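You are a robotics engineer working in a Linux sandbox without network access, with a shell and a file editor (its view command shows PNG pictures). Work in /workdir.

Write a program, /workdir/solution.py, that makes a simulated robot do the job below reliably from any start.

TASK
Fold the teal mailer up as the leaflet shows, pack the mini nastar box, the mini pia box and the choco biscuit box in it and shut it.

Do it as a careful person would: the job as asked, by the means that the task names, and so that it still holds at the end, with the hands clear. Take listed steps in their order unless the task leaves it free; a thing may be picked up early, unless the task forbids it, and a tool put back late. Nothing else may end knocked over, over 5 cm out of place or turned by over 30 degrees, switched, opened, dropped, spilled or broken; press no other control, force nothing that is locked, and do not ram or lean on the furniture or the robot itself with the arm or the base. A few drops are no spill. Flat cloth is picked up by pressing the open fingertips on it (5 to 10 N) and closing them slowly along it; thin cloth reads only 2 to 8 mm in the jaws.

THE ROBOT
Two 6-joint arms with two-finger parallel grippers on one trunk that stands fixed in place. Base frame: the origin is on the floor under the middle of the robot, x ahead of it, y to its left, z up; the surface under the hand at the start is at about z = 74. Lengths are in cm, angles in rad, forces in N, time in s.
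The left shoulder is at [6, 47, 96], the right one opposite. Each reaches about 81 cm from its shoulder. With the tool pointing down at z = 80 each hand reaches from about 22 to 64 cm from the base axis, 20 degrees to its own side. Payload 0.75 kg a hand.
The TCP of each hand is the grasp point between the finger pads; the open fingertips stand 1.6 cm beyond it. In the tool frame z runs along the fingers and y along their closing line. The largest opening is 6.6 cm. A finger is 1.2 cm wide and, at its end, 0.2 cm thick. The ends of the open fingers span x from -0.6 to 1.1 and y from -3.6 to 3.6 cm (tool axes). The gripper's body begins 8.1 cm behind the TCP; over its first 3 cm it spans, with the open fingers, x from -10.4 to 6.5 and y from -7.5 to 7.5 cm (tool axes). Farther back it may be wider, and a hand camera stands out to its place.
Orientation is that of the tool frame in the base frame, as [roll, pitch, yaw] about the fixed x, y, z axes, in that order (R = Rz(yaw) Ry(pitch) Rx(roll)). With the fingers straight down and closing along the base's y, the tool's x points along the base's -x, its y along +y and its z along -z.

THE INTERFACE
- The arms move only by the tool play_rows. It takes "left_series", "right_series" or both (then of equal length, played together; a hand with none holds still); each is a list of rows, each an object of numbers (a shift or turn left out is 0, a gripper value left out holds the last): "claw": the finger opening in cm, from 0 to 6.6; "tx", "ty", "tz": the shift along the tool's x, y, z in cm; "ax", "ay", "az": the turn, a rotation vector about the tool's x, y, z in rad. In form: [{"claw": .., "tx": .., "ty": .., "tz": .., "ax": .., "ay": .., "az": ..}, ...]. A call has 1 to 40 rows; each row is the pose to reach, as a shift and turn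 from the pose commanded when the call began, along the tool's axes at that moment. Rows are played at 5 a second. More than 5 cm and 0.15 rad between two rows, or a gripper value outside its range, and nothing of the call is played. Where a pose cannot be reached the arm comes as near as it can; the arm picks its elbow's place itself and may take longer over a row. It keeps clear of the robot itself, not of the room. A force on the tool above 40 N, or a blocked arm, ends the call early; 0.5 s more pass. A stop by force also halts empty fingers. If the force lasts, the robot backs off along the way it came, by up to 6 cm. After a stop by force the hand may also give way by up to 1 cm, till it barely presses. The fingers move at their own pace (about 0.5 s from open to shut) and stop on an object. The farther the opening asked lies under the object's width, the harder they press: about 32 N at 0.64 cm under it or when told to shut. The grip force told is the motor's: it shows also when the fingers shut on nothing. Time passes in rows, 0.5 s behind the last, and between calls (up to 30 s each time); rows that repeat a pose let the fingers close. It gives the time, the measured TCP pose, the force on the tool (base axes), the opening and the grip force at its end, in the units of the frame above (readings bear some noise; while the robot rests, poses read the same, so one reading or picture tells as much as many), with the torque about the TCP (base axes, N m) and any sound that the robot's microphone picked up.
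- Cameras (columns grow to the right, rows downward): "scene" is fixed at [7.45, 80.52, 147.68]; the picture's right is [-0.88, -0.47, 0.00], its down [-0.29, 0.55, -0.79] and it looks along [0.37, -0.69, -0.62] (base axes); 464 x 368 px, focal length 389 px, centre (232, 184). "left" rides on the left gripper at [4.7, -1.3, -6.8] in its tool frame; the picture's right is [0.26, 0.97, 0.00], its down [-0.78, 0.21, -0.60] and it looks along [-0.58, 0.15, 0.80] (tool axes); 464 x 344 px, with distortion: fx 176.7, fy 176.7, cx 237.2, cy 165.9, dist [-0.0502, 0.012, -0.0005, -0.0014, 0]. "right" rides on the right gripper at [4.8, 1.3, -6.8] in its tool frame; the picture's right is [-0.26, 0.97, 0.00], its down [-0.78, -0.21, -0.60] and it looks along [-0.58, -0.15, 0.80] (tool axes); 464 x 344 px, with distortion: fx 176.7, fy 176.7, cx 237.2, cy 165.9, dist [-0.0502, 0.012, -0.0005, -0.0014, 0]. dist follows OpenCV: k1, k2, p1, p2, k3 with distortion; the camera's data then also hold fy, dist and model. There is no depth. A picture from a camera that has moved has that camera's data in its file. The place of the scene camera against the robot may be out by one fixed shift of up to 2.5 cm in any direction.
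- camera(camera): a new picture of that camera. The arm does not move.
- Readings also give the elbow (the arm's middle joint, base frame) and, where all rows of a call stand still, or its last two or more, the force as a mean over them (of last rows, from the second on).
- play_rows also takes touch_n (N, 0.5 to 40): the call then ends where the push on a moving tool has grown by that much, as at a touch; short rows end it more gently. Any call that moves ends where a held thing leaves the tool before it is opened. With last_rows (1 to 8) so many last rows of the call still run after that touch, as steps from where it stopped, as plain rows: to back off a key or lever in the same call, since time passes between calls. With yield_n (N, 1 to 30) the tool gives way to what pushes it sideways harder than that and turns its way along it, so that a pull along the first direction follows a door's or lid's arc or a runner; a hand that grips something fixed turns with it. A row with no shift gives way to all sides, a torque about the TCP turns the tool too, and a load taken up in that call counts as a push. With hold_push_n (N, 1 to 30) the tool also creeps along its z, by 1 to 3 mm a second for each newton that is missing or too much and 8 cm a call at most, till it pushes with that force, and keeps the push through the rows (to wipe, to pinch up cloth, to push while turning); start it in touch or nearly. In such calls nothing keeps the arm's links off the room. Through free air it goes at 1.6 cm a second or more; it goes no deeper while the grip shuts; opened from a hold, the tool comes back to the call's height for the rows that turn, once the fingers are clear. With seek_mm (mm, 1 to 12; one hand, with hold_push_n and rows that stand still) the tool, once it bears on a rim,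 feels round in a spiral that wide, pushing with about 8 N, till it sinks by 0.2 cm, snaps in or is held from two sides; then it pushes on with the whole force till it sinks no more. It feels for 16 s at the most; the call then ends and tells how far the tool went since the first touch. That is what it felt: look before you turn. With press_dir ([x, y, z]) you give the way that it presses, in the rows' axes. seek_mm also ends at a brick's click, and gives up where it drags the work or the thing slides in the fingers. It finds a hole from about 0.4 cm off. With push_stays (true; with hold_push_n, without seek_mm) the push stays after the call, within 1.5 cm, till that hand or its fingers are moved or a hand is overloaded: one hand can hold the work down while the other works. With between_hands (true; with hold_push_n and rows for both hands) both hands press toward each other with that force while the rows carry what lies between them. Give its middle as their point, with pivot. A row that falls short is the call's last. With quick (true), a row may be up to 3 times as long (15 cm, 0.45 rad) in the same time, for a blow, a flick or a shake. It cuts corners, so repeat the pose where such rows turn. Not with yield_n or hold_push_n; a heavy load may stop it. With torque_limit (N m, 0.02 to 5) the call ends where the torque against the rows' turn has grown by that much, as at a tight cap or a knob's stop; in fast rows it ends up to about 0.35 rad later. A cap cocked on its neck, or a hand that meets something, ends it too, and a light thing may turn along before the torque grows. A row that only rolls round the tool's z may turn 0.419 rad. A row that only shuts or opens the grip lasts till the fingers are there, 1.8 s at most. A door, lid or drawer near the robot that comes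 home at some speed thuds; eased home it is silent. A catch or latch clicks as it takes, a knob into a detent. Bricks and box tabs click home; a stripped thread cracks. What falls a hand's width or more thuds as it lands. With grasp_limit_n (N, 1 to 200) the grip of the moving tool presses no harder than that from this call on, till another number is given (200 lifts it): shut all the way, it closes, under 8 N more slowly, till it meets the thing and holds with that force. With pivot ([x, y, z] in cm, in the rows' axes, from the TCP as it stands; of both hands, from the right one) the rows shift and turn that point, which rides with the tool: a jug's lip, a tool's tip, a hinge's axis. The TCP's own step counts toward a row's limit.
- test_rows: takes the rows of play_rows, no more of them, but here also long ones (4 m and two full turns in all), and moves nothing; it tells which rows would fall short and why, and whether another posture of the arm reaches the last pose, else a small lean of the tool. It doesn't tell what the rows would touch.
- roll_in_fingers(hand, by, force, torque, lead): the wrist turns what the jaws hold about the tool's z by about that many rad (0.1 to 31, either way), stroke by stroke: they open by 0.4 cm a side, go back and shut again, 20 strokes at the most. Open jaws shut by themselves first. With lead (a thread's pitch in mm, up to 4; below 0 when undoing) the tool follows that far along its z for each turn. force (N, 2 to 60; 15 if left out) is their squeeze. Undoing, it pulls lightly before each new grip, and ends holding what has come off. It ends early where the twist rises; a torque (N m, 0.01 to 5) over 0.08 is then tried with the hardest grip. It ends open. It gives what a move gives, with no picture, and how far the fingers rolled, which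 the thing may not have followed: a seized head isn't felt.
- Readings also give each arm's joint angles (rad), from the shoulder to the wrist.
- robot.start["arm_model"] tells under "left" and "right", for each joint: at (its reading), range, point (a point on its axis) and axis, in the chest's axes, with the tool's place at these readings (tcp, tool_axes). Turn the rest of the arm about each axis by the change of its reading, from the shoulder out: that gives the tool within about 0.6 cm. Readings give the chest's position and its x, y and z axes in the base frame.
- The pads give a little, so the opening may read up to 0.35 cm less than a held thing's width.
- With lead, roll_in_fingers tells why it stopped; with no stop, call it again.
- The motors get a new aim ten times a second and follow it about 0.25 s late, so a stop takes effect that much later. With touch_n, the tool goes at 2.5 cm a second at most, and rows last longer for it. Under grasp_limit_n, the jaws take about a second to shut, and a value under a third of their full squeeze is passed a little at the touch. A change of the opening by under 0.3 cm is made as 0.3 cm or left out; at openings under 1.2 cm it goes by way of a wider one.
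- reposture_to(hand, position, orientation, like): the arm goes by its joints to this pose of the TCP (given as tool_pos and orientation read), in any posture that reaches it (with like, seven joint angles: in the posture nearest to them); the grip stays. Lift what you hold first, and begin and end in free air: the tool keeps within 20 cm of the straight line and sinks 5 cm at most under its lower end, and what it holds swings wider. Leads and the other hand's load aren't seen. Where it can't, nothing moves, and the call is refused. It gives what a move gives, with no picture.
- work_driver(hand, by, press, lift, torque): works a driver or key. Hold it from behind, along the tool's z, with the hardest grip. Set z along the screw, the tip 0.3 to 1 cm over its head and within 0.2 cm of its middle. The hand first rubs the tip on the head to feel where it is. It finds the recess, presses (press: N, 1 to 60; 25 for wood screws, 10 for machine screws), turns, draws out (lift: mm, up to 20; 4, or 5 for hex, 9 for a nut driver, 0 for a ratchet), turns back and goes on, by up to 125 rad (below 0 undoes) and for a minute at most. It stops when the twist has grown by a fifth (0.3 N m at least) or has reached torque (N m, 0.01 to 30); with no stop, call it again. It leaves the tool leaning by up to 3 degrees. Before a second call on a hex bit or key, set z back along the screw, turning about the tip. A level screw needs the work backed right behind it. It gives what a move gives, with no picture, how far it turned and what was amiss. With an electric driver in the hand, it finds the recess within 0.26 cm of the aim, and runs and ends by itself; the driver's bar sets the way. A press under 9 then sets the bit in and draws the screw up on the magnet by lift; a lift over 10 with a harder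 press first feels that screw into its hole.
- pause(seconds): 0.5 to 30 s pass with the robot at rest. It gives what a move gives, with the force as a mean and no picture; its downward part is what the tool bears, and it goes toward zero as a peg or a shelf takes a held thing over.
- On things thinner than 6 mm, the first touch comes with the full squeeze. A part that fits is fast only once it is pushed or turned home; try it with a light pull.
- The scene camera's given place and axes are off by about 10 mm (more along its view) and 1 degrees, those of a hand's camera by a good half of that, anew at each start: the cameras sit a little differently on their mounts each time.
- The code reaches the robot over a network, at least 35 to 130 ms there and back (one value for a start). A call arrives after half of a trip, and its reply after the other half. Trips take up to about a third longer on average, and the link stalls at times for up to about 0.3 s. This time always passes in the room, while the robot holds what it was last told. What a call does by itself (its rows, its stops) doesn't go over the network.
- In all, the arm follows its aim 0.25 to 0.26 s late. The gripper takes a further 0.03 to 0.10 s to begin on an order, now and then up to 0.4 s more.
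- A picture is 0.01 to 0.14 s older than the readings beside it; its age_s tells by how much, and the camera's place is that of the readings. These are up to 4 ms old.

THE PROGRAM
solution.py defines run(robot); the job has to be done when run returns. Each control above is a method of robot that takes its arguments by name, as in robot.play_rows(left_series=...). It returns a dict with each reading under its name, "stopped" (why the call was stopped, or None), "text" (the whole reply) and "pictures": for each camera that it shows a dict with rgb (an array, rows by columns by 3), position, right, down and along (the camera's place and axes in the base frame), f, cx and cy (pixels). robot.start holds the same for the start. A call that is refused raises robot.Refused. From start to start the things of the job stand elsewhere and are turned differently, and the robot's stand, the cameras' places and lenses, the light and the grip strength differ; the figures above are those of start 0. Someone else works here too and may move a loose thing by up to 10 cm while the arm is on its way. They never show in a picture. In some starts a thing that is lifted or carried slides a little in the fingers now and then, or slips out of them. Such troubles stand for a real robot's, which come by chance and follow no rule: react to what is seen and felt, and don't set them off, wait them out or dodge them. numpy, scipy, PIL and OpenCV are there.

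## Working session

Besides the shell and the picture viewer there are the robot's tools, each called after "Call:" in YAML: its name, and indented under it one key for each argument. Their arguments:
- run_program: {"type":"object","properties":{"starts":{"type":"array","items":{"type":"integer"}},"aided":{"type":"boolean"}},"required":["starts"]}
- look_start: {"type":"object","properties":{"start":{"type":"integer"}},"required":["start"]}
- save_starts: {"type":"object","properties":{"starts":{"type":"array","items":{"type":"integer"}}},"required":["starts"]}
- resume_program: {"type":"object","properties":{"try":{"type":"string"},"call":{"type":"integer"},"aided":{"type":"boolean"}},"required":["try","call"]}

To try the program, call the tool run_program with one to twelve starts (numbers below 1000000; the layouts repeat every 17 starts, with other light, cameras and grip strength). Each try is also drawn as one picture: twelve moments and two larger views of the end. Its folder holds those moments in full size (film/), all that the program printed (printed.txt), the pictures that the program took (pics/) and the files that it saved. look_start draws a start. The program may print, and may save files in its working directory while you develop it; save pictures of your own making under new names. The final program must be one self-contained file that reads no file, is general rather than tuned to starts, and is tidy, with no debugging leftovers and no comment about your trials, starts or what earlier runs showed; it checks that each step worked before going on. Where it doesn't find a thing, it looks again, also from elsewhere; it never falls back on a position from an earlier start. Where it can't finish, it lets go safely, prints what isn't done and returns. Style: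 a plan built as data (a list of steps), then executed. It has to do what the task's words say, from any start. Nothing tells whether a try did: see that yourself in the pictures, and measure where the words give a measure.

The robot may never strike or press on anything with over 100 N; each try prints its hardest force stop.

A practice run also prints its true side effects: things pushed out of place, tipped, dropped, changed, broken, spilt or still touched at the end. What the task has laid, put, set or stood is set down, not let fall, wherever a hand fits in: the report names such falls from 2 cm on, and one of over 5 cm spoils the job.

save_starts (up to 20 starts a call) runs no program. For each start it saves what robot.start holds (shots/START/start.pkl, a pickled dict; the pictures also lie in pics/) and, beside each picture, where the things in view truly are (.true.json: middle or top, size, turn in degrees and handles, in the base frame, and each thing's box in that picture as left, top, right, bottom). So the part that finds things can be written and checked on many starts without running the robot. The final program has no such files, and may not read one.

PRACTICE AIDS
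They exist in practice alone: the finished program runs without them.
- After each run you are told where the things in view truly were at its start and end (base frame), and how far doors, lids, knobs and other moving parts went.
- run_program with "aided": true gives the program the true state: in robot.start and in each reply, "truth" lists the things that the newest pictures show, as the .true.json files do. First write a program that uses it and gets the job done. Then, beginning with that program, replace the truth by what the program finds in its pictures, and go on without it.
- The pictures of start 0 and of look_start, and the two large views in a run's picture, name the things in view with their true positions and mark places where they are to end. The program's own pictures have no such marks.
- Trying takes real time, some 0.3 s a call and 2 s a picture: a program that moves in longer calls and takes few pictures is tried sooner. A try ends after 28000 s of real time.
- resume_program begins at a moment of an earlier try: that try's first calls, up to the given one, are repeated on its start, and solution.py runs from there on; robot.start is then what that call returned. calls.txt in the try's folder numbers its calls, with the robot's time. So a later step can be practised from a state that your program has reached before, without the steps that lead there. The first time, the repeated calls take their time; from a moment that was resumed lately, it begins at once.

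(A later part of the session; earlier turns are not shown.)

```bash
cd /workdir && cat src/vision.py src/track.py src/bench.py
```

```text
# Seeing. The outline of the folded panels is laid over a picture and drawn to the edges of the teal card in it.
NAMES = list(PANELS)
HINGED = NAMES[1:]
CELL = 0.5
MAP_X, MAP_Y = np.meshgrid(np.arange(8, 84, CELL), np.arange(-68, 68, CELL), indexing='ij')


def outline_samples(step=0.45):
    """Points along the outline of every panel: panel, place in the blank, outward normal, whether the edge is cut."""
    rows = []
    for index, (name, (parent, _, _, outline)) in enumerate(PANELS.items()):
        corners = np.array(outline, float)
        joined = [np.float32(o) for n, (p, _, _, o) in PANELS.items() if p == name or n == parent]
        for a, b in zip(corners, np.roll(corners, -1, axis=0)):
            length, along = np.linalg.norm(b - a), unit(b - a)
            normal = np.array([along[1], -along[0]])
            normal *= np.sign(normal @ (a - corners.mean(axis=0)))
            for t in np.linspace(0.25, length - 0.25, max(1, int(length / step))):
                point = a + t * along
                cut = all(cv2.pointPolygonTest(o, tuple(point + 0.15 * normal), False) < 0 for o in joined)
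                notch = name == 'front' or name.endswith('inner')
                if not (cut and notch and min(abs(point)) < 1.3):
                    rows.append([index, *point, CARD / 2, *normal, 0, cut])
    rows = np.array(rows)
    return rows[:, 0].astype(int), rows[:, 1:4], rows[:, 4:7], rows[:, 7] > 0


def half_planes(outline):
    corners = np.array(outline, float)
    along = np.roll(corners, -1, axis=0) - corners
    normals = np.c_[along[:, 1], -along[:, 0]] / np.linalg.norm(along, axis=1)[:, None]
    normals *= np.sign(((corners - corners.mean(axis=0)) * normals).sum(axis=1))[:, None]
    return normals, (normals * corners).sum(axis=1)


EDGE_PANEL, EDGE_POINT, EDGE_NORMAL, EDGE_CUT = outline_samples()
BOUNDS = [half_planes(outline) for _, _, _, outline in PANELS.values()]


def lineage(name):
    return [name] + lineage(PANELS[name][0]) if PANELS[name][0] else []


MOVED_BY = np.array([[hinge in lineage(name) for hinge in HINGED] for name in NAMES])


class Shape:
    """The panels of the mailer in the base frame."""

    def __init__(self, box):
        poses = [panel_pose(name, box.angles) for name in NAMES]
        self.R = np.array([box.R @ R for R, _ in poses])
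        self.t = box.world([t for _, t in poses])
        self.axes = np.array([R @ PANELS[name][2] for name, R in zip(HINGED, self.R[1:])])
        self.pivots = np.array([R @ [*PANELS[name][1], CARD / 2] for name, R in zip(HINGED, self.R[1:])]) + self.t[1:]

    def first_hit(self, origin, rays, margin=0.0):
        """For each ray, the multiple of its length at which it meets a panel, and which one that is."""
        hits = np.full((len(NAMES), len(rays)), np.inf)
        for hit, R, t, (normals, limits) in zip(hits, self.R, self.t, BOUNDS):
            start, way = (origin - t) @ R, rays @ R
            depth = (CARD / 2 - start[2]) / np.where(np.abs(way[:, 2]) < 1e-9, 1e-9, way[:, 2])
            inside = ((start[:2] + depth[:, None] * way[:, :2]) @ normals.T < limits + margin).all(axis=1)
            hit[inside & (depth > 0)] = depth[inside & (depth > 0)]
        return hits.min(axis=0), hits.argmin(axis=0)


class View:
    """A picture, and where its camera is believed to have been."""

    def __init__(self, picture, hand=None, arm=None):
        self.f = np.array([picture['f'], picture.get('fy', picture['f'])])
        self.centre = np.array([picture['cx'], picture['cy']])
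        self.dist = np.array(picture.get('dist', np.zeros(5)), float)
        self.p = np.array(picture['position'], float)
        self.R = Rotation.from_matrix(np.column_stack([picture[k] for k in ('right', 'down', 'along')])).as_matrix()
        self.hand, self.q = hand, arm and arm.q
        p, R = arm.chain(arm.q)[:2] if arm else (np.zeros(3), np.eye(3))
        self.mount = R.T @ (self.p - p), R.T @ self.R
        self.rgb = cv2.GaussianBlur(np.float32(picture['rgb']), (0, 0), 0.6)
        red, green, blue = self.rgb.transpose(2, 0, 1)
        self.teal = (green - red) / (green + red + 16)
        self.size = np.array(red.shape[::-1])
        self.dark = self.rgb.max(axis=2) < 80
        self.card = np.float32(np.where(self.teal > 0.2, 1, np.where(self.dark, 0, -1)))

    def project(self, points):
        local = (points - self.p) @ self.R
        x, y = np.moveaxis(local[..., :2] / np.maximum(local[..., 2:], 0.01), -1, 0)
        k1, k2, p1, p2, k3 = self.dist
        r = np.minimum(x * x + y * y, 6)
        gain = 1 + k1 * r + k2 * r ** 2 + k3 * r ** 3
        x, y = x * gain + 2 * p1 * x * y + p2 * (r + 2 * x * x), y * gain + p1 * (r + 2 * y * y) + 2 * p2 * x * y
        return np.stack([x, y], axis=-1) * self.f + self.centre

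    def rays(self, pixels):
        matrix = np.array([[self.f[0], 0, self.centre[0]], [0, self.f[1], self.centre[1]], [0, 0, 1]])
        flat = cv2.undistortPoints(np.array(pixels, float).reshape(-1, 1, 2), matrix, self.dist)[:, 0]
        return np.c_[flat, np.ones(len(flat))] @ self.R.T

    def within(self, pixels, margin=4):
        return ((pixels > margin) & (pixels < self.size - 1 - margin)).all(axis=-1)

    def sample(self, image, pixels):
        return map_coordinates(image, [pixels[..., 1], pixels[..., 0]], order=1, mode='nearest')

    def top_down(self, image, z):
        """The image laid on the map of the table, at the height z; zero where the picture does not reach."""
        points = np.dstack([MAP_X, MAP_Y, np.full(MAP_X.shape, z)])
        pixels = np.float32(self.project(points))
        seen = self.within(pixels, 1) & ((points - self.p) @ self.R[:, 2] > 3)
        return cv2.remap(np.float32(image), pixels[..., 0], pixels[..., 1], cv2.INTER_LINEAR) * seen

    def expected_edges(self, shape):
        """Where the teal ends, against the room or the brown cut edge: samples, points, pixels, normals, thinness."""
        R = shape.R[EDGE_PANEL]
        points = np.einsum('nij,nj->ni', R, EDGE_POINT) + shape.t[EDGE_PANEL]
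        out, sight = np.einsum('nij,nj->ni', R, EDGE_NORMAL), self.p - points
        face = R[:, :, 2] * np.sign((R[:, :, 2] * sight).sum(axis=1))[:, None] * CARD / 2
        pixels = self.project(points + face)
        along = self.project(points + face + 0.05 * np.cross(R[:, :, 2], out)) - pixels
        normals = np.c_[along[:, 1], -along[:, 0]] / (np.linalg.norm(along, axis=1)[:, None] + 1e-9)
        normals *= np.sign(((self.project(points + face + 0.05 * out) - pixels) * normals).sum(axis=1))[:, None]
        band = ((self.project(points - face) - pixels) * normals).sum(axis=1)
        depth, panel = shape.first_hit(self.p, -sight - 0.1 * out)
        seen = (panel == EDGE_PANEL) | ((1 - depth) * np.linalg.norm(sight, axis=1) < 0.2)
        seen &= self.within(pixels) & (-sight @ self.R[:, 2] > 4) & (np.linalg.norm(along, axis=1) > 0.06)
        index = np.flatnonzero(seen)
        if not len(index):
            return index, points[index], pixels[index], normals[index], index > 0
        beyond = pixels[index] + normals[index] * (np.maximum(band[index], 0)[:, None] + 2.5)
        backed = np.isfinite(shape.first_hit(self.p, self.rays(beyond), 0.1)[0])
        wide = np.isfinite(shape.first_hit(self.p, self.rays(pixels[index] - 2.5 * normals[index]), 0.1)[0])
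        thin = backed & (band[index] < 3)
        keep = wide & (~backed | EDGE_CUT[index] & (band[index] > 0.7))
        index, thin = index[keep], thin[keep]
        lift = np.where(thin, 0, np.where(EDGE_CUT[index] | (band[index] < 0), 1, -0.7))
        points = points[index] + lift[:, None] * face[index]
        return index, points, self.project(points), normals[index], thin

    def find_edges(self, pixels, normals, thin, reach):
        """How far along its normal each expected edge truly lies, in pixels; NaN where none is found."""
        steps = np.arange(-np.ceil(reach.max()) - 3, np.ceil(reach.max()) + 3.1, 0.5)
        lines = pixels[:, None] + normals[:, None] * steps[:, None]
        teal, red, green = (self.sample(image, lines) for image in (self.teal, self.rgb[..., 0], self.rgb[..., 1]))
        warm = red - green

        def at(values, shift):
            return values[:, 6 + shift:values.shape[1] - 6 + shift]

        solid = (at(red, 5) > 70) | (at(warm, 4) > 0.12 * at(red, 4) + 2)
        step = (at(warm, 1) - at(warm, -1)) * ((at(teal, -5) > 0.18) & (at(teal, 4) < 0.1) & solid)
        ridge = np.minimum(at(red, 0) - at(red, -5), at(red, 0) - at(red, 5)) * (np.minimum(at(teal, -5), at(teal, 5)) > 0.15)
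        ridge = (ridge > 6) * (at(red, 0) - (at(red, -3) + at(red, 3)) / 2)
        score = np.where(thin[:, None], ridge, step)
        distance = np.abs(steps[6:-6]) / reach[:, None]
        best = (np.minimum(score, 12 + 0.2 * score) * (1.6 - distance) * (distance <= 1)).argmax(axis=1)
        rows, best = np.arange(len(best)), np.clip(best, 2, score.shape[1] - 3)
        best += np.argmax([score[rows, best + k] for k in (-1, 0, 1)], axis=0) - 1
        before, peak, after = (score[rows, best + k] for k in (-1, 0, 1))
        offsets = steps[6:-6][best] + np.clip(0.25 * (before - after) / np.minimum(before - 2 * peak + after, -1e-6), -0.3, 0.3)
        return np.where((peak > 3) & self.within(pixels + normals * offsets[:, None]), offsets, np.nan)

    def gradients(self, points, normals):
        """Pixels that each point moves along its normal for a shift of 1 cm along x, y and z."""
        pixels = self.project(points)
        return np.stack([((self.project(points + 0.01 * e) - pixels) * normals).sum(axis=1) for e in np.eye(3)], axis=1) * 100


def stencil(outlines, yaw, radius):
    """The outlines, turned by yaw, drawn round the middle of a square of map cells."""
    half = int(radius / CELL)
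    image = np.zeros((2 * half + 1, 2 * half + 1), np.float32)
    for outline in outlines:
        cells = np.array(outline) @ rot(UP * np.radians(yaw))[:2, :2].T / CELL + half
        cv2.fillConvexPoly(image, np.int32(16 * cells[:, ::-1]), 1, shift=4)
    return image


def best_place(evidence, outlines, yaws, radius):
    """Where on the map the outlines cover the most evidence: that amount in square cm, x, y and yaw."""
    found = []
    for yaw in yaws:
        score = cv2.filter2D(evidence, -1, stencil(outlines, yaw, radius), borderType=cv2.BORDER_CONSTANT)
        found.append((score.max() * CELL ** 2, MAP_X.flat[score.argmax()], MAP_Y.flat[score.argmax()], yaw))
    return max(found)


BLANK = [outline for _, _, _, outline in PANELS.values()]


class Belief:
    """A Kalman filter over the mailer's place and folds, the arms' joint offsets and the cameras' mounts."""

    POSE, HEIGHT, FOLDS, SCENE, SIZE = slice(0, 3), 3, slice(4, 20), slice(44, 50), 50
    JOINT = {'left': slice(20, 26), 'right': slice(32, 38)}
    MOUNT = {'left': slice(26, 32), 'right': slice(38, 44)}
    WOBBLE = np.array([0.08] * 3 + [0.0045] * 3)

    def __init__(self, arms, box):
        self.arms, self.box = arms, box
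        self.errors = np.zeros(self.SIZE - 20)
        arm = np.r_[np.radians([0.8, 0.8, 0.8, 2.5, 3, 4]), [0.7] * 3, [0.012] * 3]
        self.P = np.diag(np.r_[2.5, 2.5, 4, 0.7, [0.2] * 16, arm, arm, [1.5] * 3, [0.02] * 3] ** 2)

    @property
    def state(self):
        return np.r_[self.box.pose, self.box.z, [self.box.angles[name] for name in HINGED], self.errors]

    def adopt(self, x):
        self.box.pose, self.box.z, self.errors = x[self.POSE].copy(), x[self.HEIGHT], x[20:self.SIZE].copy()
        self.box.angles.update(zip(HINGED, x[self.FOLDS]))

    def commit(self, x, P):
        self.adopt(x)
        self.P = P
        for hand, arm in self.arms.items():
            arm.calibrate(x[self.JOINT[hand]])

    def doubt(self, shift, turn):
        """The mailer may have been moved by about that much."""
        self.P[self.POSE, self.POSE] += np.diag([shift, shift, turn]) ** 2

    def loosen(self, name, degrees):
        """All that is known of a fold is its present value, give or take that much."""
        index = 4 + HINGED.index(name)
        self.P[index, :] = self.P[:, index] = 0
        self.P[index, index] = degrees ** 2

    def touch(self, hand, height):
        """The fingertips, pointing down, rest on something of this height."""
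        p, _, axes, points = self.arms[hand].tip(self.arms[hand].q)
        J = np.zeros(self.SIZE)
        J[self.JOINT[hand]], J[self.HEIGHT] = np.cross(axes, p - points)[:, 2], -1
        error = self.box.z + height - p[2]
        dev.log('   touch error', hand, round(error, 2))  #DEV
        if abs(error) < 0.6:
            gain = self.P @ J / (J @ self.P @ J + 0.05 ** 2)
            self.commit(self.state + gain * error, self.P - np.outer(gain, J @ self.P))

    def place(self, view, x=None):
        """Put the view's camera where the state has it. Returns (index, axis, point) for all that turns or shifts it."""
        x = np.r_[self.state, np.zeros(6)] if x is None else x
        if view.hand is None:
            block, p, R, turns = self.SCENE, np.zeros(3), np.eye(3), []
            pivot = view.mount[0]
        else:
            block = self.MOUNT[view.hand]
            p, R, axes, points = self.arms[view.hand].chain(view.q + x[self.JOINT[view.hand]])
            turns, pivot = list(zip(range(self.SIZE)[self.JOINT[view.hand]], axes, points)), p - 10 * R[:, 2]
        wobble = rot(x[-3:])
        view.p = pivot + x[-6:-3] + wobble @ (p + R @ (view.mount[0] + x[block][:3]) - pivot)
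        view.R = wobble @ R @ rot(x[block][3:]) @ view.mount[1]
        for k in range(3):
            turns += [(block.start + k, R[:, k], None), (block.start + 3 + k, R[:, k], view.p),
                      (self.SIZE + k, np.eye(3)[k], None), (self.SIZE + 3 + k, np.eye(3)[k], pivot)]
        return turns

    def slopes(self, view, turns, shape, index, points, normals):
        """How the expected edges move in the picture with each part of the state."""
        G = view.gradients(points, normals)
        J = np.zeros((len(points), self.SIZE + 6))
        J[:, [0, 1, 3]] = G
        J[:, 2] = np.radians(np.cross(points - self.box.world([0, 0, 0]), G)[:, 2])
        J[:, self.FOLDS] = np.radians((np.cross(points[:, None] - shape.pivots, G[:, None]) * shape.axes).sum(axis=2))
        J[:, self.FOLDS] *= MOVED_BY[EDGE_PANEL[index]]
        for column, axis, point in turns:
            J[:, column] = -(G if point is None else np.cross(points - point, G)) @ axis
        return J

    def fit(self, view, ignore=()):
        """Draw the state to the edges in the view. Returns it, its covariance and the share of edges that were found."""
        before = self.state
        prior, information = np.r_[before, np.zeros(6)], np.linalg.inv(block_diag(self.P, np.diag(self.WOBBLE ** 2)))
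        x, spread, P, share = prior.copy(), np.linalg.inv(information), None, 0.0
        for stage in range(8):
            self.adopt(x)
            turns, shape = self.place(view, x), Shape(self.box)
            edges = view.expected_edges(shape)
            used = ~MOVED_BY[EDGE_PANEL[edges[0]]][:, [HINGED.index(name) for name in ignore]].any(axis=1)
            index, points, pixels, normals, thin = (part[used] for part in edges)
            if len(index) < 10:
                break
            J = self.slopes(view, turns, shape, index, points, normals)
            reach = np.clip(np.minimum(2.5 * np.sqrt((J @ spread * J).sum(axis=1)), 36) * 0.6 ** stage, 2, None)
            offsets = view.find_edges(pixels, normals, thin, reach)
            found = np.isfinite(offsets)
            J, offsets, scale = J[found], offsets[found], reach[found] / 4
            step = np.zeros(len(x))
            for attempt in range(4):
                weight = 1 / (scale ** 2 + (offsets - J @ step) ** 2 * (0.1 if attempt == 0 else 1)) / max(1, len(J) / 25)
                H = information + J.T @ (J * weight[:, None])
                step = np.linalg.solve(H, J.T @ (weight * offsets) + information @ (prior - x))
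            x += step
            if reach.max() <= 2 and stage > 1:
                clear = view.sample(np.float32(view.dark), pixels + 4 * normals) < 0.5
                P, share = np.linalg.inv(H)[:-6, :-6], (np.abs(offsets - J @ step) < 1).sum() / max(clear.sum(), 30)
                self.debug = dict(n=len(index), clear=clear.sum(), found=found.sum(), rms=np.median(np.abs(offsets - J @ step)) if len(J) else 9, wobble=x[-6:], chi=(x - prior) @ information @ (x - prior))  #DEV
                break
        self.adopt(before)
        return x, P, share

    def absorb(self, view, ignore=(), least=0.4):
        """Learn from the view if enough of the mailer's edges are found in it."""
        self.debug = {}  #DEV
        x, P, share = self.fit(view, ignore)
        self.debug['share'] = share  #DEV
        if share >= least:
            self.commit(x, P)
        self.place(view)
        return share >= least

    def search(self, view):
        """Look for the mailer in a wide circle round its last place."""
        self.place(view)
        shape, outlines, box = Shape(self.box), [], self.box
        for R, t, outline in zip(shape.R, shape.t, BLANK):
            corners = np.array(outline) @ R[:, :2].T + t
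            drop = np.minimum((view.p[2] - box.z) / np.maximum(view.p[2] - corners[:, 2:], 0.1), 3)
            outlines.append(box.local(view.p + (corners - view.p) * drop)[:, :2])
        near = np.hypot(MAP_X - box.pose[0], MAP_Y - box.pose[1]) < 45
        area, *pose = best_place(view.top_down(view.card, box.z) * near, outlines, box.pose[2] + np.arange(-120, 121, 4), 45)
        before, P = box.pose, self.P.copy()
        box.pose = np.array(pose)
        self.doubt(2, 5)
        if area > 60 and self.absorb(view, least=0.5):
            return True
        box.pose, self.P = before, P
        return False

    def agreement(self, view):
        """How well the mailer, as it is believed to be, explains the view."""
        shape = Shape(self.box)
        index, _, pixels, normals, thin = view.expected_edges(shape)
        score = 0.0
        if len(index):
            offsets = view.find_edges(pixels, normals, thin, np.full(len(index), 3))
            clear = view.sample(np.float32(view.dark), pixels + 4 * normals) < 0.5
            score = np.where(np.isfinite(offsets), 1 - offsets ** 2 / 15, -0.4 * clear).sum()
        mask = np.zeros(view.card.shape, np.uint8)
        for R, t, outline in zip(shape.R, shape.t, BLANK):
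            cv2.fillConvexPoly(mask, np.int32(16 * view.project(np.array(outline) @ R[:, :2].T + t).clip(-2e3, 2e3)), 1, shift=4)
        return score + view.card[mask > 0].sum() * (np.linalg.norm(view.p - self.box.world([0, 0, 5])) / view.f[0]) ** 2

    def scan(self, view, names, earlier):
        """Find the angles of these folds, starting from the expected ones and from the earlier ones."""
        expected, results = dict(self.box.angles), []

        def rate(angles):
            self.box.angles.update(angles)
            return self.agreement(view) - sum(min(abs(angles[n] - expected[n]) / 8, 3) for n in names)

        for angles in (expected, {**expected, **{name: earlier[name] for name in names}}):
            for name in names:
                low, high = sorted((expected[name], earlier[name]))
                angles = max(({**angles, name: a} for a in np.arange(low - 21, high + 22, 3.5)), key=rate)
            results.append(angles)
        self.box.angles.update(max(results[:len(names)], key=rate, default=expected))


# The table and the goods. Colours are told by their hue against that of the table.
GOODS = {'mini nastar box': (11.0, 5.0), 'mini pia box': (10.5, 5.2), 'choco biscuit box': (10.0, 4.8)}
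GOOD_HEIGHT = 1.6


def rectangle(length, width):
    return np.array([(-1, -1), (1, -1), (1, 1), (-1, 1)]) * [length / 2, width / 2]


def footprint(outlines, poses):
    """The cells of the map that the outlines cover at any of the poses."""
    cells = np.zeros(MAP_X.shape, np.uint8)
    for x, y, yaw in poses:
        R = rot(UP * np.radians(yaw))[:2, :2]
        for outline in outlines:
            corners = (np.array(outline) @ R.T + [x - MAP_X[0, 0], y - MAP_Y[0, 0]]) / CELL
            cv2.fillConvexPoly(cells, np.int32(16 * corners[:, ::-1]), 1, shift=4)
    return cells > 0


def grown(cells, margin):
    return cv2.distanceTransform(np.uint8(~cells), cv2.DIST_L2, 3) * CELL <= margin


def hues(view):
    return np.log((view.rgb[..., [0, 2]] + 8) / (view.rgb[..., 1:2] + 8))


class Bench:
    """Finds the goods and the free part of the table."""

    def __init__(self, views, box):
        self.box = box
        samples = {view.hand: [] for view in views}
        for view in views:
            _, _, pixels, normals, _ = view.expected_edges(Shape(box))
            column, row = np.int32(np.clip(pixels + 5 * normals, 0, view.size - 1)).T
            samples[view.hand] += list(hues(view)[row, column][view.rgb[row, column, 0] > 70])
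        every = sum(samples.values(), [])
        self.table_hue = {hand: np.median(found if len(found) > 30 else every, axis=0) for hand, found in samples.items()}
        kinds = [self.sort(view) for view in views]
        bare = sum(v.top_down(k['table'] | k['card'], box.z) for v, k in zip(views, kinds))
        seen = sum(v.top_down(~k['robot'], box.z) for v, k in zip(views, kinds))
        self.places = {name: self.find(name, views) for name in GOODS}
        taken = (bare < 0.45 * seen) & (seen > 0.5) & ~grown(self.goods(), 2.5)
        taken = cv2.morphologyEx(np.uint8(taken), cv2.MORPH_OPEN, np.ones((3, 3)))
        self.fixtures = cv2.morphologyEx(taken, cv2.MORPH_CLOSE, np.ones((13, 13))) > 0
        self.unseen = seen < 0.5

    def goods(self, but=None):
        """The cells that the goods cover."""
        cells = np.zeros(MAP_X.shape, bool)
        for name, place in self.places.items():
            if place is not None and name != but:
                cells |= footprint([rectangle(*GOODS[name])], [place])
        return cells

    def sort(self, view):
        """Masks of what the pixels show."""
        hue = hues(view)
        red, blue = (hue - self.table_hue[view.hand]).transpose(2, 0, 1)
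        robot = (view.rgb.max(axis=2) < 85) & (np.abs(hue).max(axis=2) < 0.13) & (red < -0.02)
        table = np.hypot(np.where(red < 0, 0.6 * red, red), blue) < 0.05
        nastar, pia, choco = GOODS
        return {'robot': robot, 'table': table, 'card': view.teal > 0.12,
                nastar: (blue < -0.2) & (red < 0.15), pia: (red > 0.1) & (blue > 0.15),
                choco: (red > 0.02) & (red < 0.4) & (np.abs(blue) < 0.12) & ~table}

    def find(self, name, views, height=0.0, near=None, radius=15):
        """The place (x, y, yaw) of a good that lies at this height over the table, or None."""
        kinds, outline, z = [self.sort(view) for view in views], rectangle(*GOODS[name]), self.box.z + height
        bare = [k['table'] | k['card'] for k in kinds]
        evidence = sum(v.top_down(k[name] - 0.5 * b, z + GOOD_HEIGHT) for v, k, b in zip(views, kinds, bare))
        evidence /= np.maximum(1, sum(v.top_down(~k['robot'], z + GOOD_HEIGHT) for v, k in zip(views, kinds)))
        if near is not None:
            evidence[np.hypot(MAP_X - near[0], MAP_Y - near[1]) > radius + 6] = 0
        area, *place = best_place(evidence, [outline], range(0, 180, 6), 7)
        if area < 7:
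            return None
        corners = np.array([(u, v, w) for u, v in outline for w in (0, GOOD_HEIGHT)])
        middle = np.array([*place[:2], z])
        weights = [(v, np.where(b, -1, np.where(k[name], 1, 0.7 * ~k['robot'])))
                   for v, k, b in zip(views, kinds, bare) if v.within(v.project(middle)) and (middle - v.p) @ v.R[:, 2] > 8]

        def silhouette(view, pose):
            hull = cv2.convexHull(np.int32(16 * view.project(Mailer(*pose, z).world(corners)).clip(-2e3, 2e3)))
            return cv2.fillConvexPoly(np.zeros(view.card.shape, np.uint8), hull, 1, shift=4), cv2.contourArea(hull) / 256

        def misfit(pose):
            return -sum(weight[silhouette(view, pose)[0] > 0].sum() for view, weight in weights)

        simplex = np.array(place) + np.vstack([np.zeros(3), np.diag([0.7, 0.7, 6])])
        best = minimize(misfit, place, method='Nelder-Mead', options={'initial_simplex': simplex, 'xatol': 0.05, 'fatol': 5})
        fills = [weight[mask > 0].sum() / full for view, weight in weights for mask, full in [silhouette(view, best.x)]]
        self.fill = max(fills, default=0)  #DEV
        return best.x if max(fills, default=0) > 0.6 else None
```

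```bash
cd /workdir && cat src/fold.py
```

```text
FRONT_GRIP = {       # angle of the front wall: the finger's distance from the hinge, lean, opening
    50: (6.2, 8, 3), 75: (5.1, 8, 3), 90: (4.9, 12, 3), 130: (5.7, 16, 3), 160: (5.7, 18, 3)}
EAR_BEND = {0: 42, 20: 34, 45: 18, 68: -5, 84: -32}     # angle of the back wall: that of the ear by which it is raised
TAB_GRIP = {         # side of the camera; the finger's distance from the hinge; angle of the tab: its v, azimuth, elevation
    'back ear': (-1, 3.5, {-40: (8.0, 14, 30), 0: (7.5, 12, 32), 90: (7.5, 12, 30), 134: (7.95, -3, 25)}),
    'front ear': (1, 3.5, {-30: (-8.5, -25, 70), 10: (-8.0, 0, 55)}),
    'wing': (1, 5.0, {0: (16.2, 12, 15), 90: (16.4, 12, 15), 134: (16.4, 0, 15)})}
KEEP = 0.59          # part of a fold that stays after it was held for some seconds
MORE = 4             # degrees by which each new try folds farther
SPRING = 0.25        # N cm by which a wall's crease resists, for each degree of the fold


def tag(aim, angles):  #DEV
    aim.angles = angles  #DEV
    return aim  #DEV


class Folding:
    """The moves that fold the mailer."""

    def reach(self, hand, aim, back=0.0, up=5.0):
        """Swing to a place clear of the aim and come to it in a straight line."""
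        self.rig.swing(hand, aim.but(UP * up, back))
        self.rig.go(hand, aim, step=1.5)
        self.rig.learn(hand)

    def leave(self, hand, back=0.0, up=5.0, out=0.0):
        aim = self.rig.arms[hand].aim.but(push=(0, 0, 0))
        self.rig.go(hand, aim, aim.but(UP * up + self.box.R @ [SIDE[hand] * out, 0, 0], back), step=2, rest=0)

    def hold(self, hand, u, v, azimuth=0, force=22, elevation=57, roll=90, claw=OPEN, against=(0, 0)):
        """Press the blank on the table with the fingertips, leaning against the push that is to come."""
        for ease in range(5):
            tip = (u + 0.7 * ease * SIDE[hand], v, CARD + 0.5 * cosd(elevation))
            aim = self.box.side_aim(hand, tip, azimuth - 3 * ease, elevation - 2 * ease, roll, claw, centred=True)
            if self.rig.arms[hand].can(aim.but(9 * UP), aim):
                break
        if ease: dev.log('   ease', ease)  #DEV
        self.press(hand, aim, force, against)

    def press(self, hand, aim, force, against=(0, 0)):
        self.reach(hand, aim.but(UP), up=8)
        self.rig.go(hand, aim, aim.but(push=-UP * force), aim.but(push=self.box.R @ [*against, -force]), step=0.4, rest=2)

    def pinch(self, hand, aim, back, up, force=16):
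        self.reach(hand, aim, back, up)
        self.rig.grip(hand, 0)
        self.rig.go(hand, aim.but(claw=0, push=-UP * force))

    def pinch_front(self, hand):
        """Hold the box down by its upright front wall."""
        point = folded('front', (SIDE[hand] * 3.5, -9.9, CARD / 2), self.box.angles)
        self.pinch(hand, self.box.side_aim(hand, point, 0, 55, 90, 4, centred=True), 0, 6)

    def pinch_side(self, hand):
        """Hold the box down by a finished side wall, leaning away from the lid."""
        aim = self.box.aim((SIDE[hand] * 8.45, -1.7, 5.7), heading(-90, 60), (1, 0, 0), 4, (0, 1, 0), centred=True)
        self.pinch(hand, aim, 6, 0)

    def let_go(self, hand):
        arm = self.rig.arms[hand]
        self.rig.go(hand, arm.aim.but(push=(0, 0, 0)))
        height = arm.aim.p[2] - self.box.z
        if arm.aim.claw < 1 and height > 2:
            self.rig.grip(hand, 4, rest=1)
        if self.locked >= {'left inner', 'right inner'}:
            self.leave(hand, back=5, up=2)
        else:
            self.leave(hand, up=10 - height)

    def pry(self, hand, panel, edge, outward, side, lens, folds, effort):
        """Raise a flat panel by its cut edge.

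        One corner of a fingertip presses on the edge and lifts it a little by friction. The finger then rolls
        toward side, so that its other corner gets under the card, and carries the panel up."""
        box, rig = self.box, self.rig
        edge, outward, side = np.array([*edge, 0.05]), np.array([*outward, 0]), np.array([*side, 0])
        top = sum(folds.values())
        self.outcome = {name: KEEP * fold for name, fold in folds.items()}

        def at(corner, roll=0, twist=10, depth=0.0, push=(0, 0, 0)):
            up, along = UP * cosd(roll) + side * sind(roll), side * cosd(roll) - UP * sind(roll)
            wrist, inward = outward * cosd(83) + up * sind(83), up * cosd(83) - outward * sind(83)
            tip = corner + 0.5 * (along * cosd(twist) - inward * sind(twist)) - depth * unit(up + 0.27 * outward)
            return box.aim(tip, wrist, inward * cosd(twist) + along * sind(twist), OPEN, lens * side, push)

        def on(angle, roll=26, twist=-10):
            angles = {name: fold * angle / top for name, fold in folds.items()}
            press, lift, depth = lookup({0: (9, 0, 0), 14: (9, 0.45, 0), 25: (5, 0.6, 0.3), 45: (0, 1, 0.8)}, angle)
            normal = panel_pose(panel, angles)[0][:, 2]
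            return tag(at(folded(panel, edge, angles), roll, twist, depth, effort * lift * normal - press * outward), angles)

        hook = np.degrees(0.9 / (edge - [*PANELS[panel][1], 0]).dot(outward))
        self.reach(hand, at(edge + outward + 1.15 * UP))
        rig.go(hand, at(edge + 0.6 * outward, push=-2 * UP), at(edge, push=-9 * outward - 2 * UP), step=0.3)
        rig.go(hand, on(hook, 0, 10), on(hook, twist=10), on(hook), *map(on, span(hook, top, 6)), step=0.6)
        rig.wait(5)
        dev.peek(hand, 'pried')  #DEV
        free = [on(angle).but(box.R @ outward, push=(0, 0, 0)) for angle in span(top, KEEP * top - 8, 12)]
        rig.go(hand, *free, step=1.5)
        self.leave(hand, up=5)

    def swing_front(self, hand, top):
        """Bring one finger behind the raised edge of the front wall and swing the wall in."""
        box, rig, s = self.box, self.rig, SIDE[hand]
        start, top = box.angles['front'], top + MORE * self.extra
        self.outcome = {'front': KEEP * top, 'left front ear': -15, 'right front ear': -15}

        def on(angle, gap=0.0, load=1.0):
            radius, lean, claw = lookup(FRONT_GRIP, angle)
            R = panel_pose('front', {'front': angle})[0]
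            gap += 0.1 + 1.2 * max(0, sind(75 - angle))
            tip = folded('front', (s * 3, -WALL_V - radius, -gap), {'front': angle})
            tip[2] = max(tip[2], 0.5)
            push = R[:, 2] * load * SPRING * max(0, min(angle, 2.4 * (angle - start))) / radius
            wrist = np.array([s * 0.12, -sind(lean), cosd(lean)])
            push[2] = min(push[2], 0)
            return tag(box.aim(tip, wrist, (0, 1, 0), claw, (s, 0, 0), push), {'front': max(angle, box.angles['front'])})

        first = on(start, 0.5)
        self.reach(hand, first.but(box.R @ [0, -1.8, 0]), up=5)
        dev.peek(hand, 'under')  #DEV
        rig.go(hand, first, *map(on, span(start, top, 8)))
        rig.dwell(hand)
        dev.peek(hand, 'up')  #DEV
        box.angles.update(self.outcome)  #DEV
        rig.go(hand, *[on(a, load=0) for a in span(top, top * KEEP - 18, 10)], step=1.5)
        self.leave(hand, up=5)

    def raise_back(self, hand, top):
        """Take the raised ear, swing the back wall up by it and leave the ear in line with the wall."""
        box, rig, ear = self.box, self.rig, hand + ' back ear'
        start, v = box.angles['back'], 10.2
        self.outcome = {'back': KEEP * top, ear: 0}

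        def on(wall, claw=0.0, load=0.0, bend=None):
            bend = np.interp(wall, list(EAR_BEND), list(EAR_BEND.values())) if bend is None else bend
            push = panel_pose('back', {'back': wall})[0][:, 2] * load * SPRING * min(wall, 2.4 * (wall - start)) / (v - WALL_V)
            return self.pinched(hand, ear, (EAR_U + 1.7, v), 18, -1, {'back': wall, ear: bend}, claw, push)

        self.scoop(hand, ear, (12.86, v + 0.6), on(start))
        dev.peek(hand, 'held')  #DEV
        rig.go(hand, *[on(a, load=1) for a in span(start, top, 6)])
        rig.wait(4)
        dev.peek(hand, 'up')  #DEV
        rig.go(hand, *[on(top + f * (KEEP * top + 5 - top), bend=np.interp(f, [0, 0.5, 1], [-32, 0, 6])) for f in span(0, 1, 0.15)])
        rig.grip(hand, 3.5, rest=1)
        self.leave(hand, back=8, up=0)

    def scoop(self, hand, panel, edge, aim):
        """Slip one finger under the raised edge of a panel and shut the fingers on it at the aim."""
        box, s = self.box, SIDE[hand]
        above, out = aim.R[:, 1] * np.sign(aim.R[2, 1]), box.R @ [s, 0, 0]
        tip = box.world(folded(panel, (s * edge[0], edge[1], 0), box.angles)) + 1.7 * aim.R[:, 2] - 0.8 * above
        under = Aim([*tip[:2], max(tip[2], box.z + 0.7)] + 2.5 * above, aim.R, 5)
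        self.reach(hand, under.but(3 * out + 0.9 * UP))
        self.rig.go(hand, under.but(2.4 * out), under, aim.but(claw=1.5), step=0.6)
        dev.peek(hand, 'under')  #DEV
        self.rig.grip(hand, 0)

    def pinched(self, hand, panel, point, rise, lens, angles, claw=0.0, push=(0, 0, 0)):
        """The aim that has the point of a panel between the fingertips, the wrist in the panel's plane."""
        angles = {**self.box.angles, **angles}
        u, along, normal = panel_pose(panel, angles)[0].T
        wrist = SIDE[hand] * u * cosd(rise) + along * sind(rise)
        middle = folded(panel, (SIDE[hand] * point[0], point[1], CARD / 2), angles)
        return tag(self.box.aim(middle, wrist, normal, claw, lens * along, push, centred=True), angles)

    def crease_back(self, hand, top, lid):
        """Take the lid by its edge, bend it back and with it fold the back wall far over."""
        box, rig = self.box, self.rig
        start, first, top = box.angles['back'], box.angles['lid'], top + MORE * self.extra
        self.outcome = {'back': KEEP * top, 'lid': KEEP * lid + 3, 'left back ear': -28, 'right back ear': -28}

        def on(wall, bend, claw=0.0, load=0.0):
            moment = SPRING * (min(wall, 2.4 * (wall - start)) + min(-bend, 2.4 * (first - bend)))
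            down = np.interp(wall, [start, max(start + 10, 85), 156], [0, 6, 11])
            push = np.array([0, -max(0, moment / WALL_H + down * cosd(wall)) / max(sind(wall), 0.7), -down])
            return self.pinched(hand, 'lid', (6.5, LID_V + 3), 15, -1, {'back': wall, 'lid': bend}, claw, load * push)

        self.reach(hand, on(start, first, 5), back=10, up=0)
        rig.grip(hand, 0)
        dev.peek(hand, 'held')  #DEV
        rig.go(hand, *[on(a, np.interp(a, [100, top - 5], [first, lid]), load=1) for a in span(start, top, 6)])
        rig.dwell(hand)
        dev.peek(hand, 'over')  #DEV
        rig.go(hand, *[on(top + f * (97 - top), lid + f * (self.outcome['lid'] - lid)) for f in span(0, 1, 0.1)])
        rig.grip(hand, 4, rest=1)
        self.leave(hand, back=10, up=0)

    def crease_tab(self, hand, kind, top):
        """Fold an ear or a wing in and squeeze it toward the panel it hangs on, the other finger behind that."""
        box, rig, s, panel = self.box, self.rig, SIDE[hand], f'{hand} {kind}'
        parent, (hinge, _) = PANELS[panel][:2]
        lens, lever, grips = TAB_GRIP[kind]
        behind = -panel_pose(parent, box.angles)[0][:, 2]

        def on(angle, reach, force=0.0, gap=0.0):
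            v, azimuth, elevation = lookup(grips, angle)
            slack = 0.56 * gap + np.interp(angle, [98, 110], [0.9, 0])
            angles = {**box.angles, panel: angle}
            tip = folded(panel, (hinge + s * reach, v, -gap), angles)
            claw = (folded(parent, (0, v, 0), angles) - tip) @ behind + slack
            push = force * panel_pose(panel, {**angles, panel: min(angle, 85)})[0][:, 2]
            return tag(box.aim(tip, heading(azimuth, elevation) * [s, 1, 1], behind, max(claw, 0), UP * lens, push), {panel: max(angle, box.angles[panel])})

        start, top = min(box.angles[panel], 70), top + MORE * self.extra
        self.outcome = {panel: KEEP * top, **({'lid': box.angles['lid'] + 4} if parent == 'lid' else {})}
        first = on(start, min(lever - 0.2, 4), gap=2.0)
        self.rig.swing(hand, first.but(UP, back=7))
        rig.go(hand, tag(first, None), step=1.5)
        levers = [min(lever, 4), lever]
        rig.go(hand, *[on(a, np.interp(a, [10, 50], levers), force=np.clip((a - start) / 6, 0, 4)) for a in span(start, 90, 9)],
               on(98, lever, force=4), on(110, lever, force=4), on(134, max(lever, 4.4), force=3), on(140, lever / 2 + 2.25))
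        dev.peek(hand, 'in')  #DEV
        rig.go(hand, on(top, 3.3), rest=3)
        rig.wait(5)
        dev.peek(hand, 'down')  #DEV
        box.angles.update(self.outcome)  #DEV
        rig.go(hand, *[on(a, 3.3) for a in span(top, top * KEEP - 20, 12)])
        self.leave(hand, back=7, up=1)

    def raise_side(self, hand):
        """Take the side wall by its raised end and stand it up."""
        box, rig, v = self.box, self.rig, -2.5
        outer, top, inner = (f'{hand} {part}' for part in ('outer', 'top', 'inner'))
        start, first = box.angles[outer], box.angles[top] + box.angles[inner]
        self.outcome = {outer: KEEP * 90, top: 5, inner: 18}

        def on(wall):
            bend = np.interp(wall, [start, start + 20, 90], [max(first, 42 - start), 30, 12])
            return self.pinched(hand, inner, (END_U - 1.8, v), 0, -1, {outer: wall, top: bend / 4, inner: bend * 3 / 4})

        self.scoop(hand, inner, (END_U, v), on(start))
        rig.go(hand, *map(on, span(start, 91, 6)))
        rig.wait(5)
        dev.peek(hand, 'up')  #DEV
        box.angles.update(self.outcome)  #DEV
        rig.go(hand, *map(on, span(91, KEEP * 90, 8)))
        rig.grip(hand, 3.5, rest=1)
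        self.leave(hand, back=4, up=0)

    def roll_side(self, hand):
        """One finger keeps the outer wall up while the other rolls the inner wall over and down."""
        box, rig, s = self.box, self.rig, SIDE[hand]
        v, clicks = -0.4, rig.clicks
        self.outcome = {f'{hand} {part}': 90 for part in ('outer', 'top', 'inner')}

        def on(angle, out=0.0):
            reach, tilt = lookup({72: (4.3, 20), 110: (4.9, 14), 150: (5.7, 3), 165: (6.0, -2), 180: (5.8, 2)}, angle)
            angles = {hand + ' outer': 90, hand + ' top': angle / 2, hand + ' inner': angle / 2}
            inside = folded(hand + ' inner', (s * (INNER_U + reach), v, 0), angles)
            across = np.array([s * cosd(tilt), 0, -sind(tilt)])
            claw = (SIDE_U + 0.15 - s * inside[0]) / cosd(tilt)
            wrist = np.array([s * sind(tilt), -sind(12), cosd(tilt)])
            return tag(box.aim(inside + [s * out, 0, 0], wrist, across, min(claw, OPEN), (0, -1, 0)), None if out else angles)

        self.reach(hand, on(72, 16), up=3)
        rig.go(hand, on(72, 1), on(72), *map(on, span(72, 165, 8)))
        aim = on(180).but(0.2 * UP, claw=0)
        rig.go(hand, aim, rest=5, grasp_limit_n=200)
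        dev.peek(hand, 'squeezed')  #DEV
        for squeeze in (4, 9, 14):
            rig.go(hand, aim, rest=4, grasp_limit_n=squeeze)
            rig.go(hand, aim.but(-0.5 * UP, push=-(4 + 2 * squeeze) * UP), rest=4)
            dev.peek(hand, 'pressed')  #DEV
            if rig.clicks > clicks:
                break
            rig.go(hand, rig.arms[hand].aim.but(push=(0, 0, 0)), grasp_limit_n=3)
        rig.go(hand, rig.arms[hand].aim.but(push=(0, 0, 0)))
        box.angles.update(self.outcome)  #DEV
        rig.grip(hand, 3)
        self.leave(hand, up=8.5)
        top = box.aim((s * 8.15, v, WALL_H + CARD), (0, -sind(5), 1), (s, 0, 0), 0, (0, -1, 0), centred=True)
        rig.go(hand, top.but(1.5 * UP), rest=3)
        rig.go(hand, top, top.but(push=-19 * UP), rest=3)
        dev.peek(hand, 'pressed')  #DEV
        self.leave(hand, up=5)
        rig.clicks += dev.DRY  #DEV
        if rig.clicks > clicks:
            self.outcome.update({hand + ' front ear': 90, hand + ' back ear': 90})
            self.locked |= set(self.outcome)

    def is_locked(self, hand):
        return hand + ' inner' in self.locked

    def hold_side(self, hand, force=18):
        """Hold the box down by the top of a side wall, clear of the lid."""
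        aim = self.box.side_aim(hand, (SIDE[hand] * 8.1, -1.2, WALL_H + 0.9), 0, 30, 90, 4.5, centred=True)
        self.reach(hand, aim.but(UP), back=3, up=3)
        self.rig.go(hand, aim, aim.but(push=-force * UP), step=0.4, rest=2)

    def crease_flap(self, hand, top):
        """Take the tuck flap by its side edge, raise the lid by it if that leans far over, and roll it toward the lid."""
        box, rig = self.box, self.rig

        def on(lid, flap, claw=0.0):
            return self.pinched(hand, 'flap', (5.7, FLAP_V + 3.5), 0, 1, {'lid': lid, 'flap': flap}, claw)

        first, start, top = box.angles['lid'], box.angles['flap'], top + MORE * self.extra
        lid, rest = min(first, -15), min(first, 15)
        self.outcome = {'lid': rest, 'flap': KEEP * top}
        self.reach(hand, on(first, start, 4.5), back=7, up=0)
        rig.grip(hand, 0)
        dev.peek(hand, 'held')  #DEV
        rig.go(hand, *[on(a, start) for a in span(first, lid, 5)], *[on(lid, a) for a in span(start, top, 6)])
        rig.wait(5)
        dev.peek(hand, 'over')  #DEV
        box.angles.update(self.outcome)  #DEV
        rig.go(hand, *[on(lid, a) for a in span(top, KEEP * top, 8)], *[on(a, KEEP * top) for a in span(lid, rest, 5)])
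        rig.grip(hand, 2.5, rest=1)
        self.leave(hand, back=10, up=0)

    def tip_lid(self, hand, top):
        """Push the lid forward from behind until it stays leaning over the box."""
        box, rig, s = self.box, self.rig, SIDE[hand]

        def on(angle, gap=0.0):
            angles = {**box.angles, 'lid': angle}
            tip = folded('lid', (s * 5.7, LID_V + 5, -gap - np.interp(angle, [-30, 20], [1, 0.4])), angles)
            push = panel_pose('lid', angles)[0][:, 2] * max(0, SPRING * angle / 6) * (gap == 0)
            grip = lookup({-40: (14, 14), 20: (20, 20), 70: (5, 45)}, angle)
            return tag(box.side_aim(hand, tip, *grip, 0, 0, push), {'lid': max(angle, box.angles['lid'])})

        start, top = box.angles['lid'], top + MORE * self.extra
        self.outcome = {'lid': 0.4 * top}
        self.reach(hand, on(start, 1.5), back=7, up=0)
        rig.go(hand, *map(on, span(start, top, 6)))
        rig.wait(5)
        dev.peek(hand, 'over')  #DEV
        box.angles.update(self.outcome)  #DEV
        rig.go(hand, *map(on, span(top, KEEP * top - 5, 8)), on(KEEP * top - 5, 1.5))
        self.leave(hand, back=7, up=0)

    def tuck(self, hand):
        """Straddle the ridge of lid and flap, squeeze the flap in and steer it down behind the front wall."""
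        box, rig, s = self.box, self.rig, SIDE[hand]
        reach, lid, flap = 3.6, box.angles['lid'], box.angles['flap']

        def on(lid, flap, push=0.0):
            angles = {**box.angles, 'lid': lid, 'flap': flap}
            on_lid = folded('lid', (s, FLAP_V - reach, -0.05), angles)
            across = folded('flap', (s, FLAP_V + reach, -0.05), angles) - on_lid
            wrist = unit(np.cross(across, (1, 0, 0))) + [lean * s, 0, 0]
            return tag(box.aim(on_lid, wrist, across, np.linalg.norm(across), (s, 0, 0), -push * UP), angles)

        for lean in (0.3, 0.4, 0.5, 0.65, 0.8):
            if rig.arms[hand].can(on(lid, flap).but(3 * UP, back=1), on(lid, flap)):
                break
        dev.log('   lean', lean)  #DEV
        self.outcome = {'lid': 90, 'flap': 90}
        self.reach(hand, on(lid, flap).but(back=1, claw=OPEN), up=3)
        rig.go(hand, on(lid, flap).but(claw=OPEN))
        rig.trim(hand)
        dev.peek(hand, 'above')  #DEV
        rig.go(hand, *[on(lid, a) for a in span(flap, 126, 6)], rest=3)
        dev.peek(hand, 'bent')  #DEV
        rig.go(hand, *[on(a, 126, push=2) for a in span(lid, 54, 3)], rest=2)
        dev.peek(hand, 'in')  #DEV
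        box.angles.update(self.outcome)  #DEV
        rig.go(hand, on(56, 116, 3), on(59, 104, 3), self.on_lid(hand, 63, 4), step=0.5)
        self.lower_lid(hand, 63)

    def on_lid(self, hand, angle, push):
        s = SIDE[hand]
        tip = folded('lid', (s, FLAP_V - 3.6, -0.05), {**self.box.angles, 'lid': angle})
        return self.box.aim(tip, (0.3 * s, np.interp(angle, [55, 90], [-0.35, -0.15]), 1), (0, -1, 0), 6, (s, 0, 0), -push * UP)

    def lower_lid(self, hand, start):
        self.rig.go(hand, *[self.on_lid(hand, a, 6) for a in span(min(start, 89), 90, 14)], step=0.5)
        dev.peek(hand, 'down')  #DEV
        self.rig.go(hand, self.on_lid(hand, 90, 18), rest=4)
        dev.peek(hand, 'pressed')  #DEV
        self.rig.wait(4)
        self.leave(hand, up=8)

    def press_lid(self, hand):
        """Press the lid home, its flap being in the box."""
        start = self.box.angles['lid']
        self.outcome = {'lid': 90, 'flap': 90}
        self.reach(hand, self.on_lid(hand, start, 0).but(UP), up=4)
        self.lower_lid(hand, start)
```

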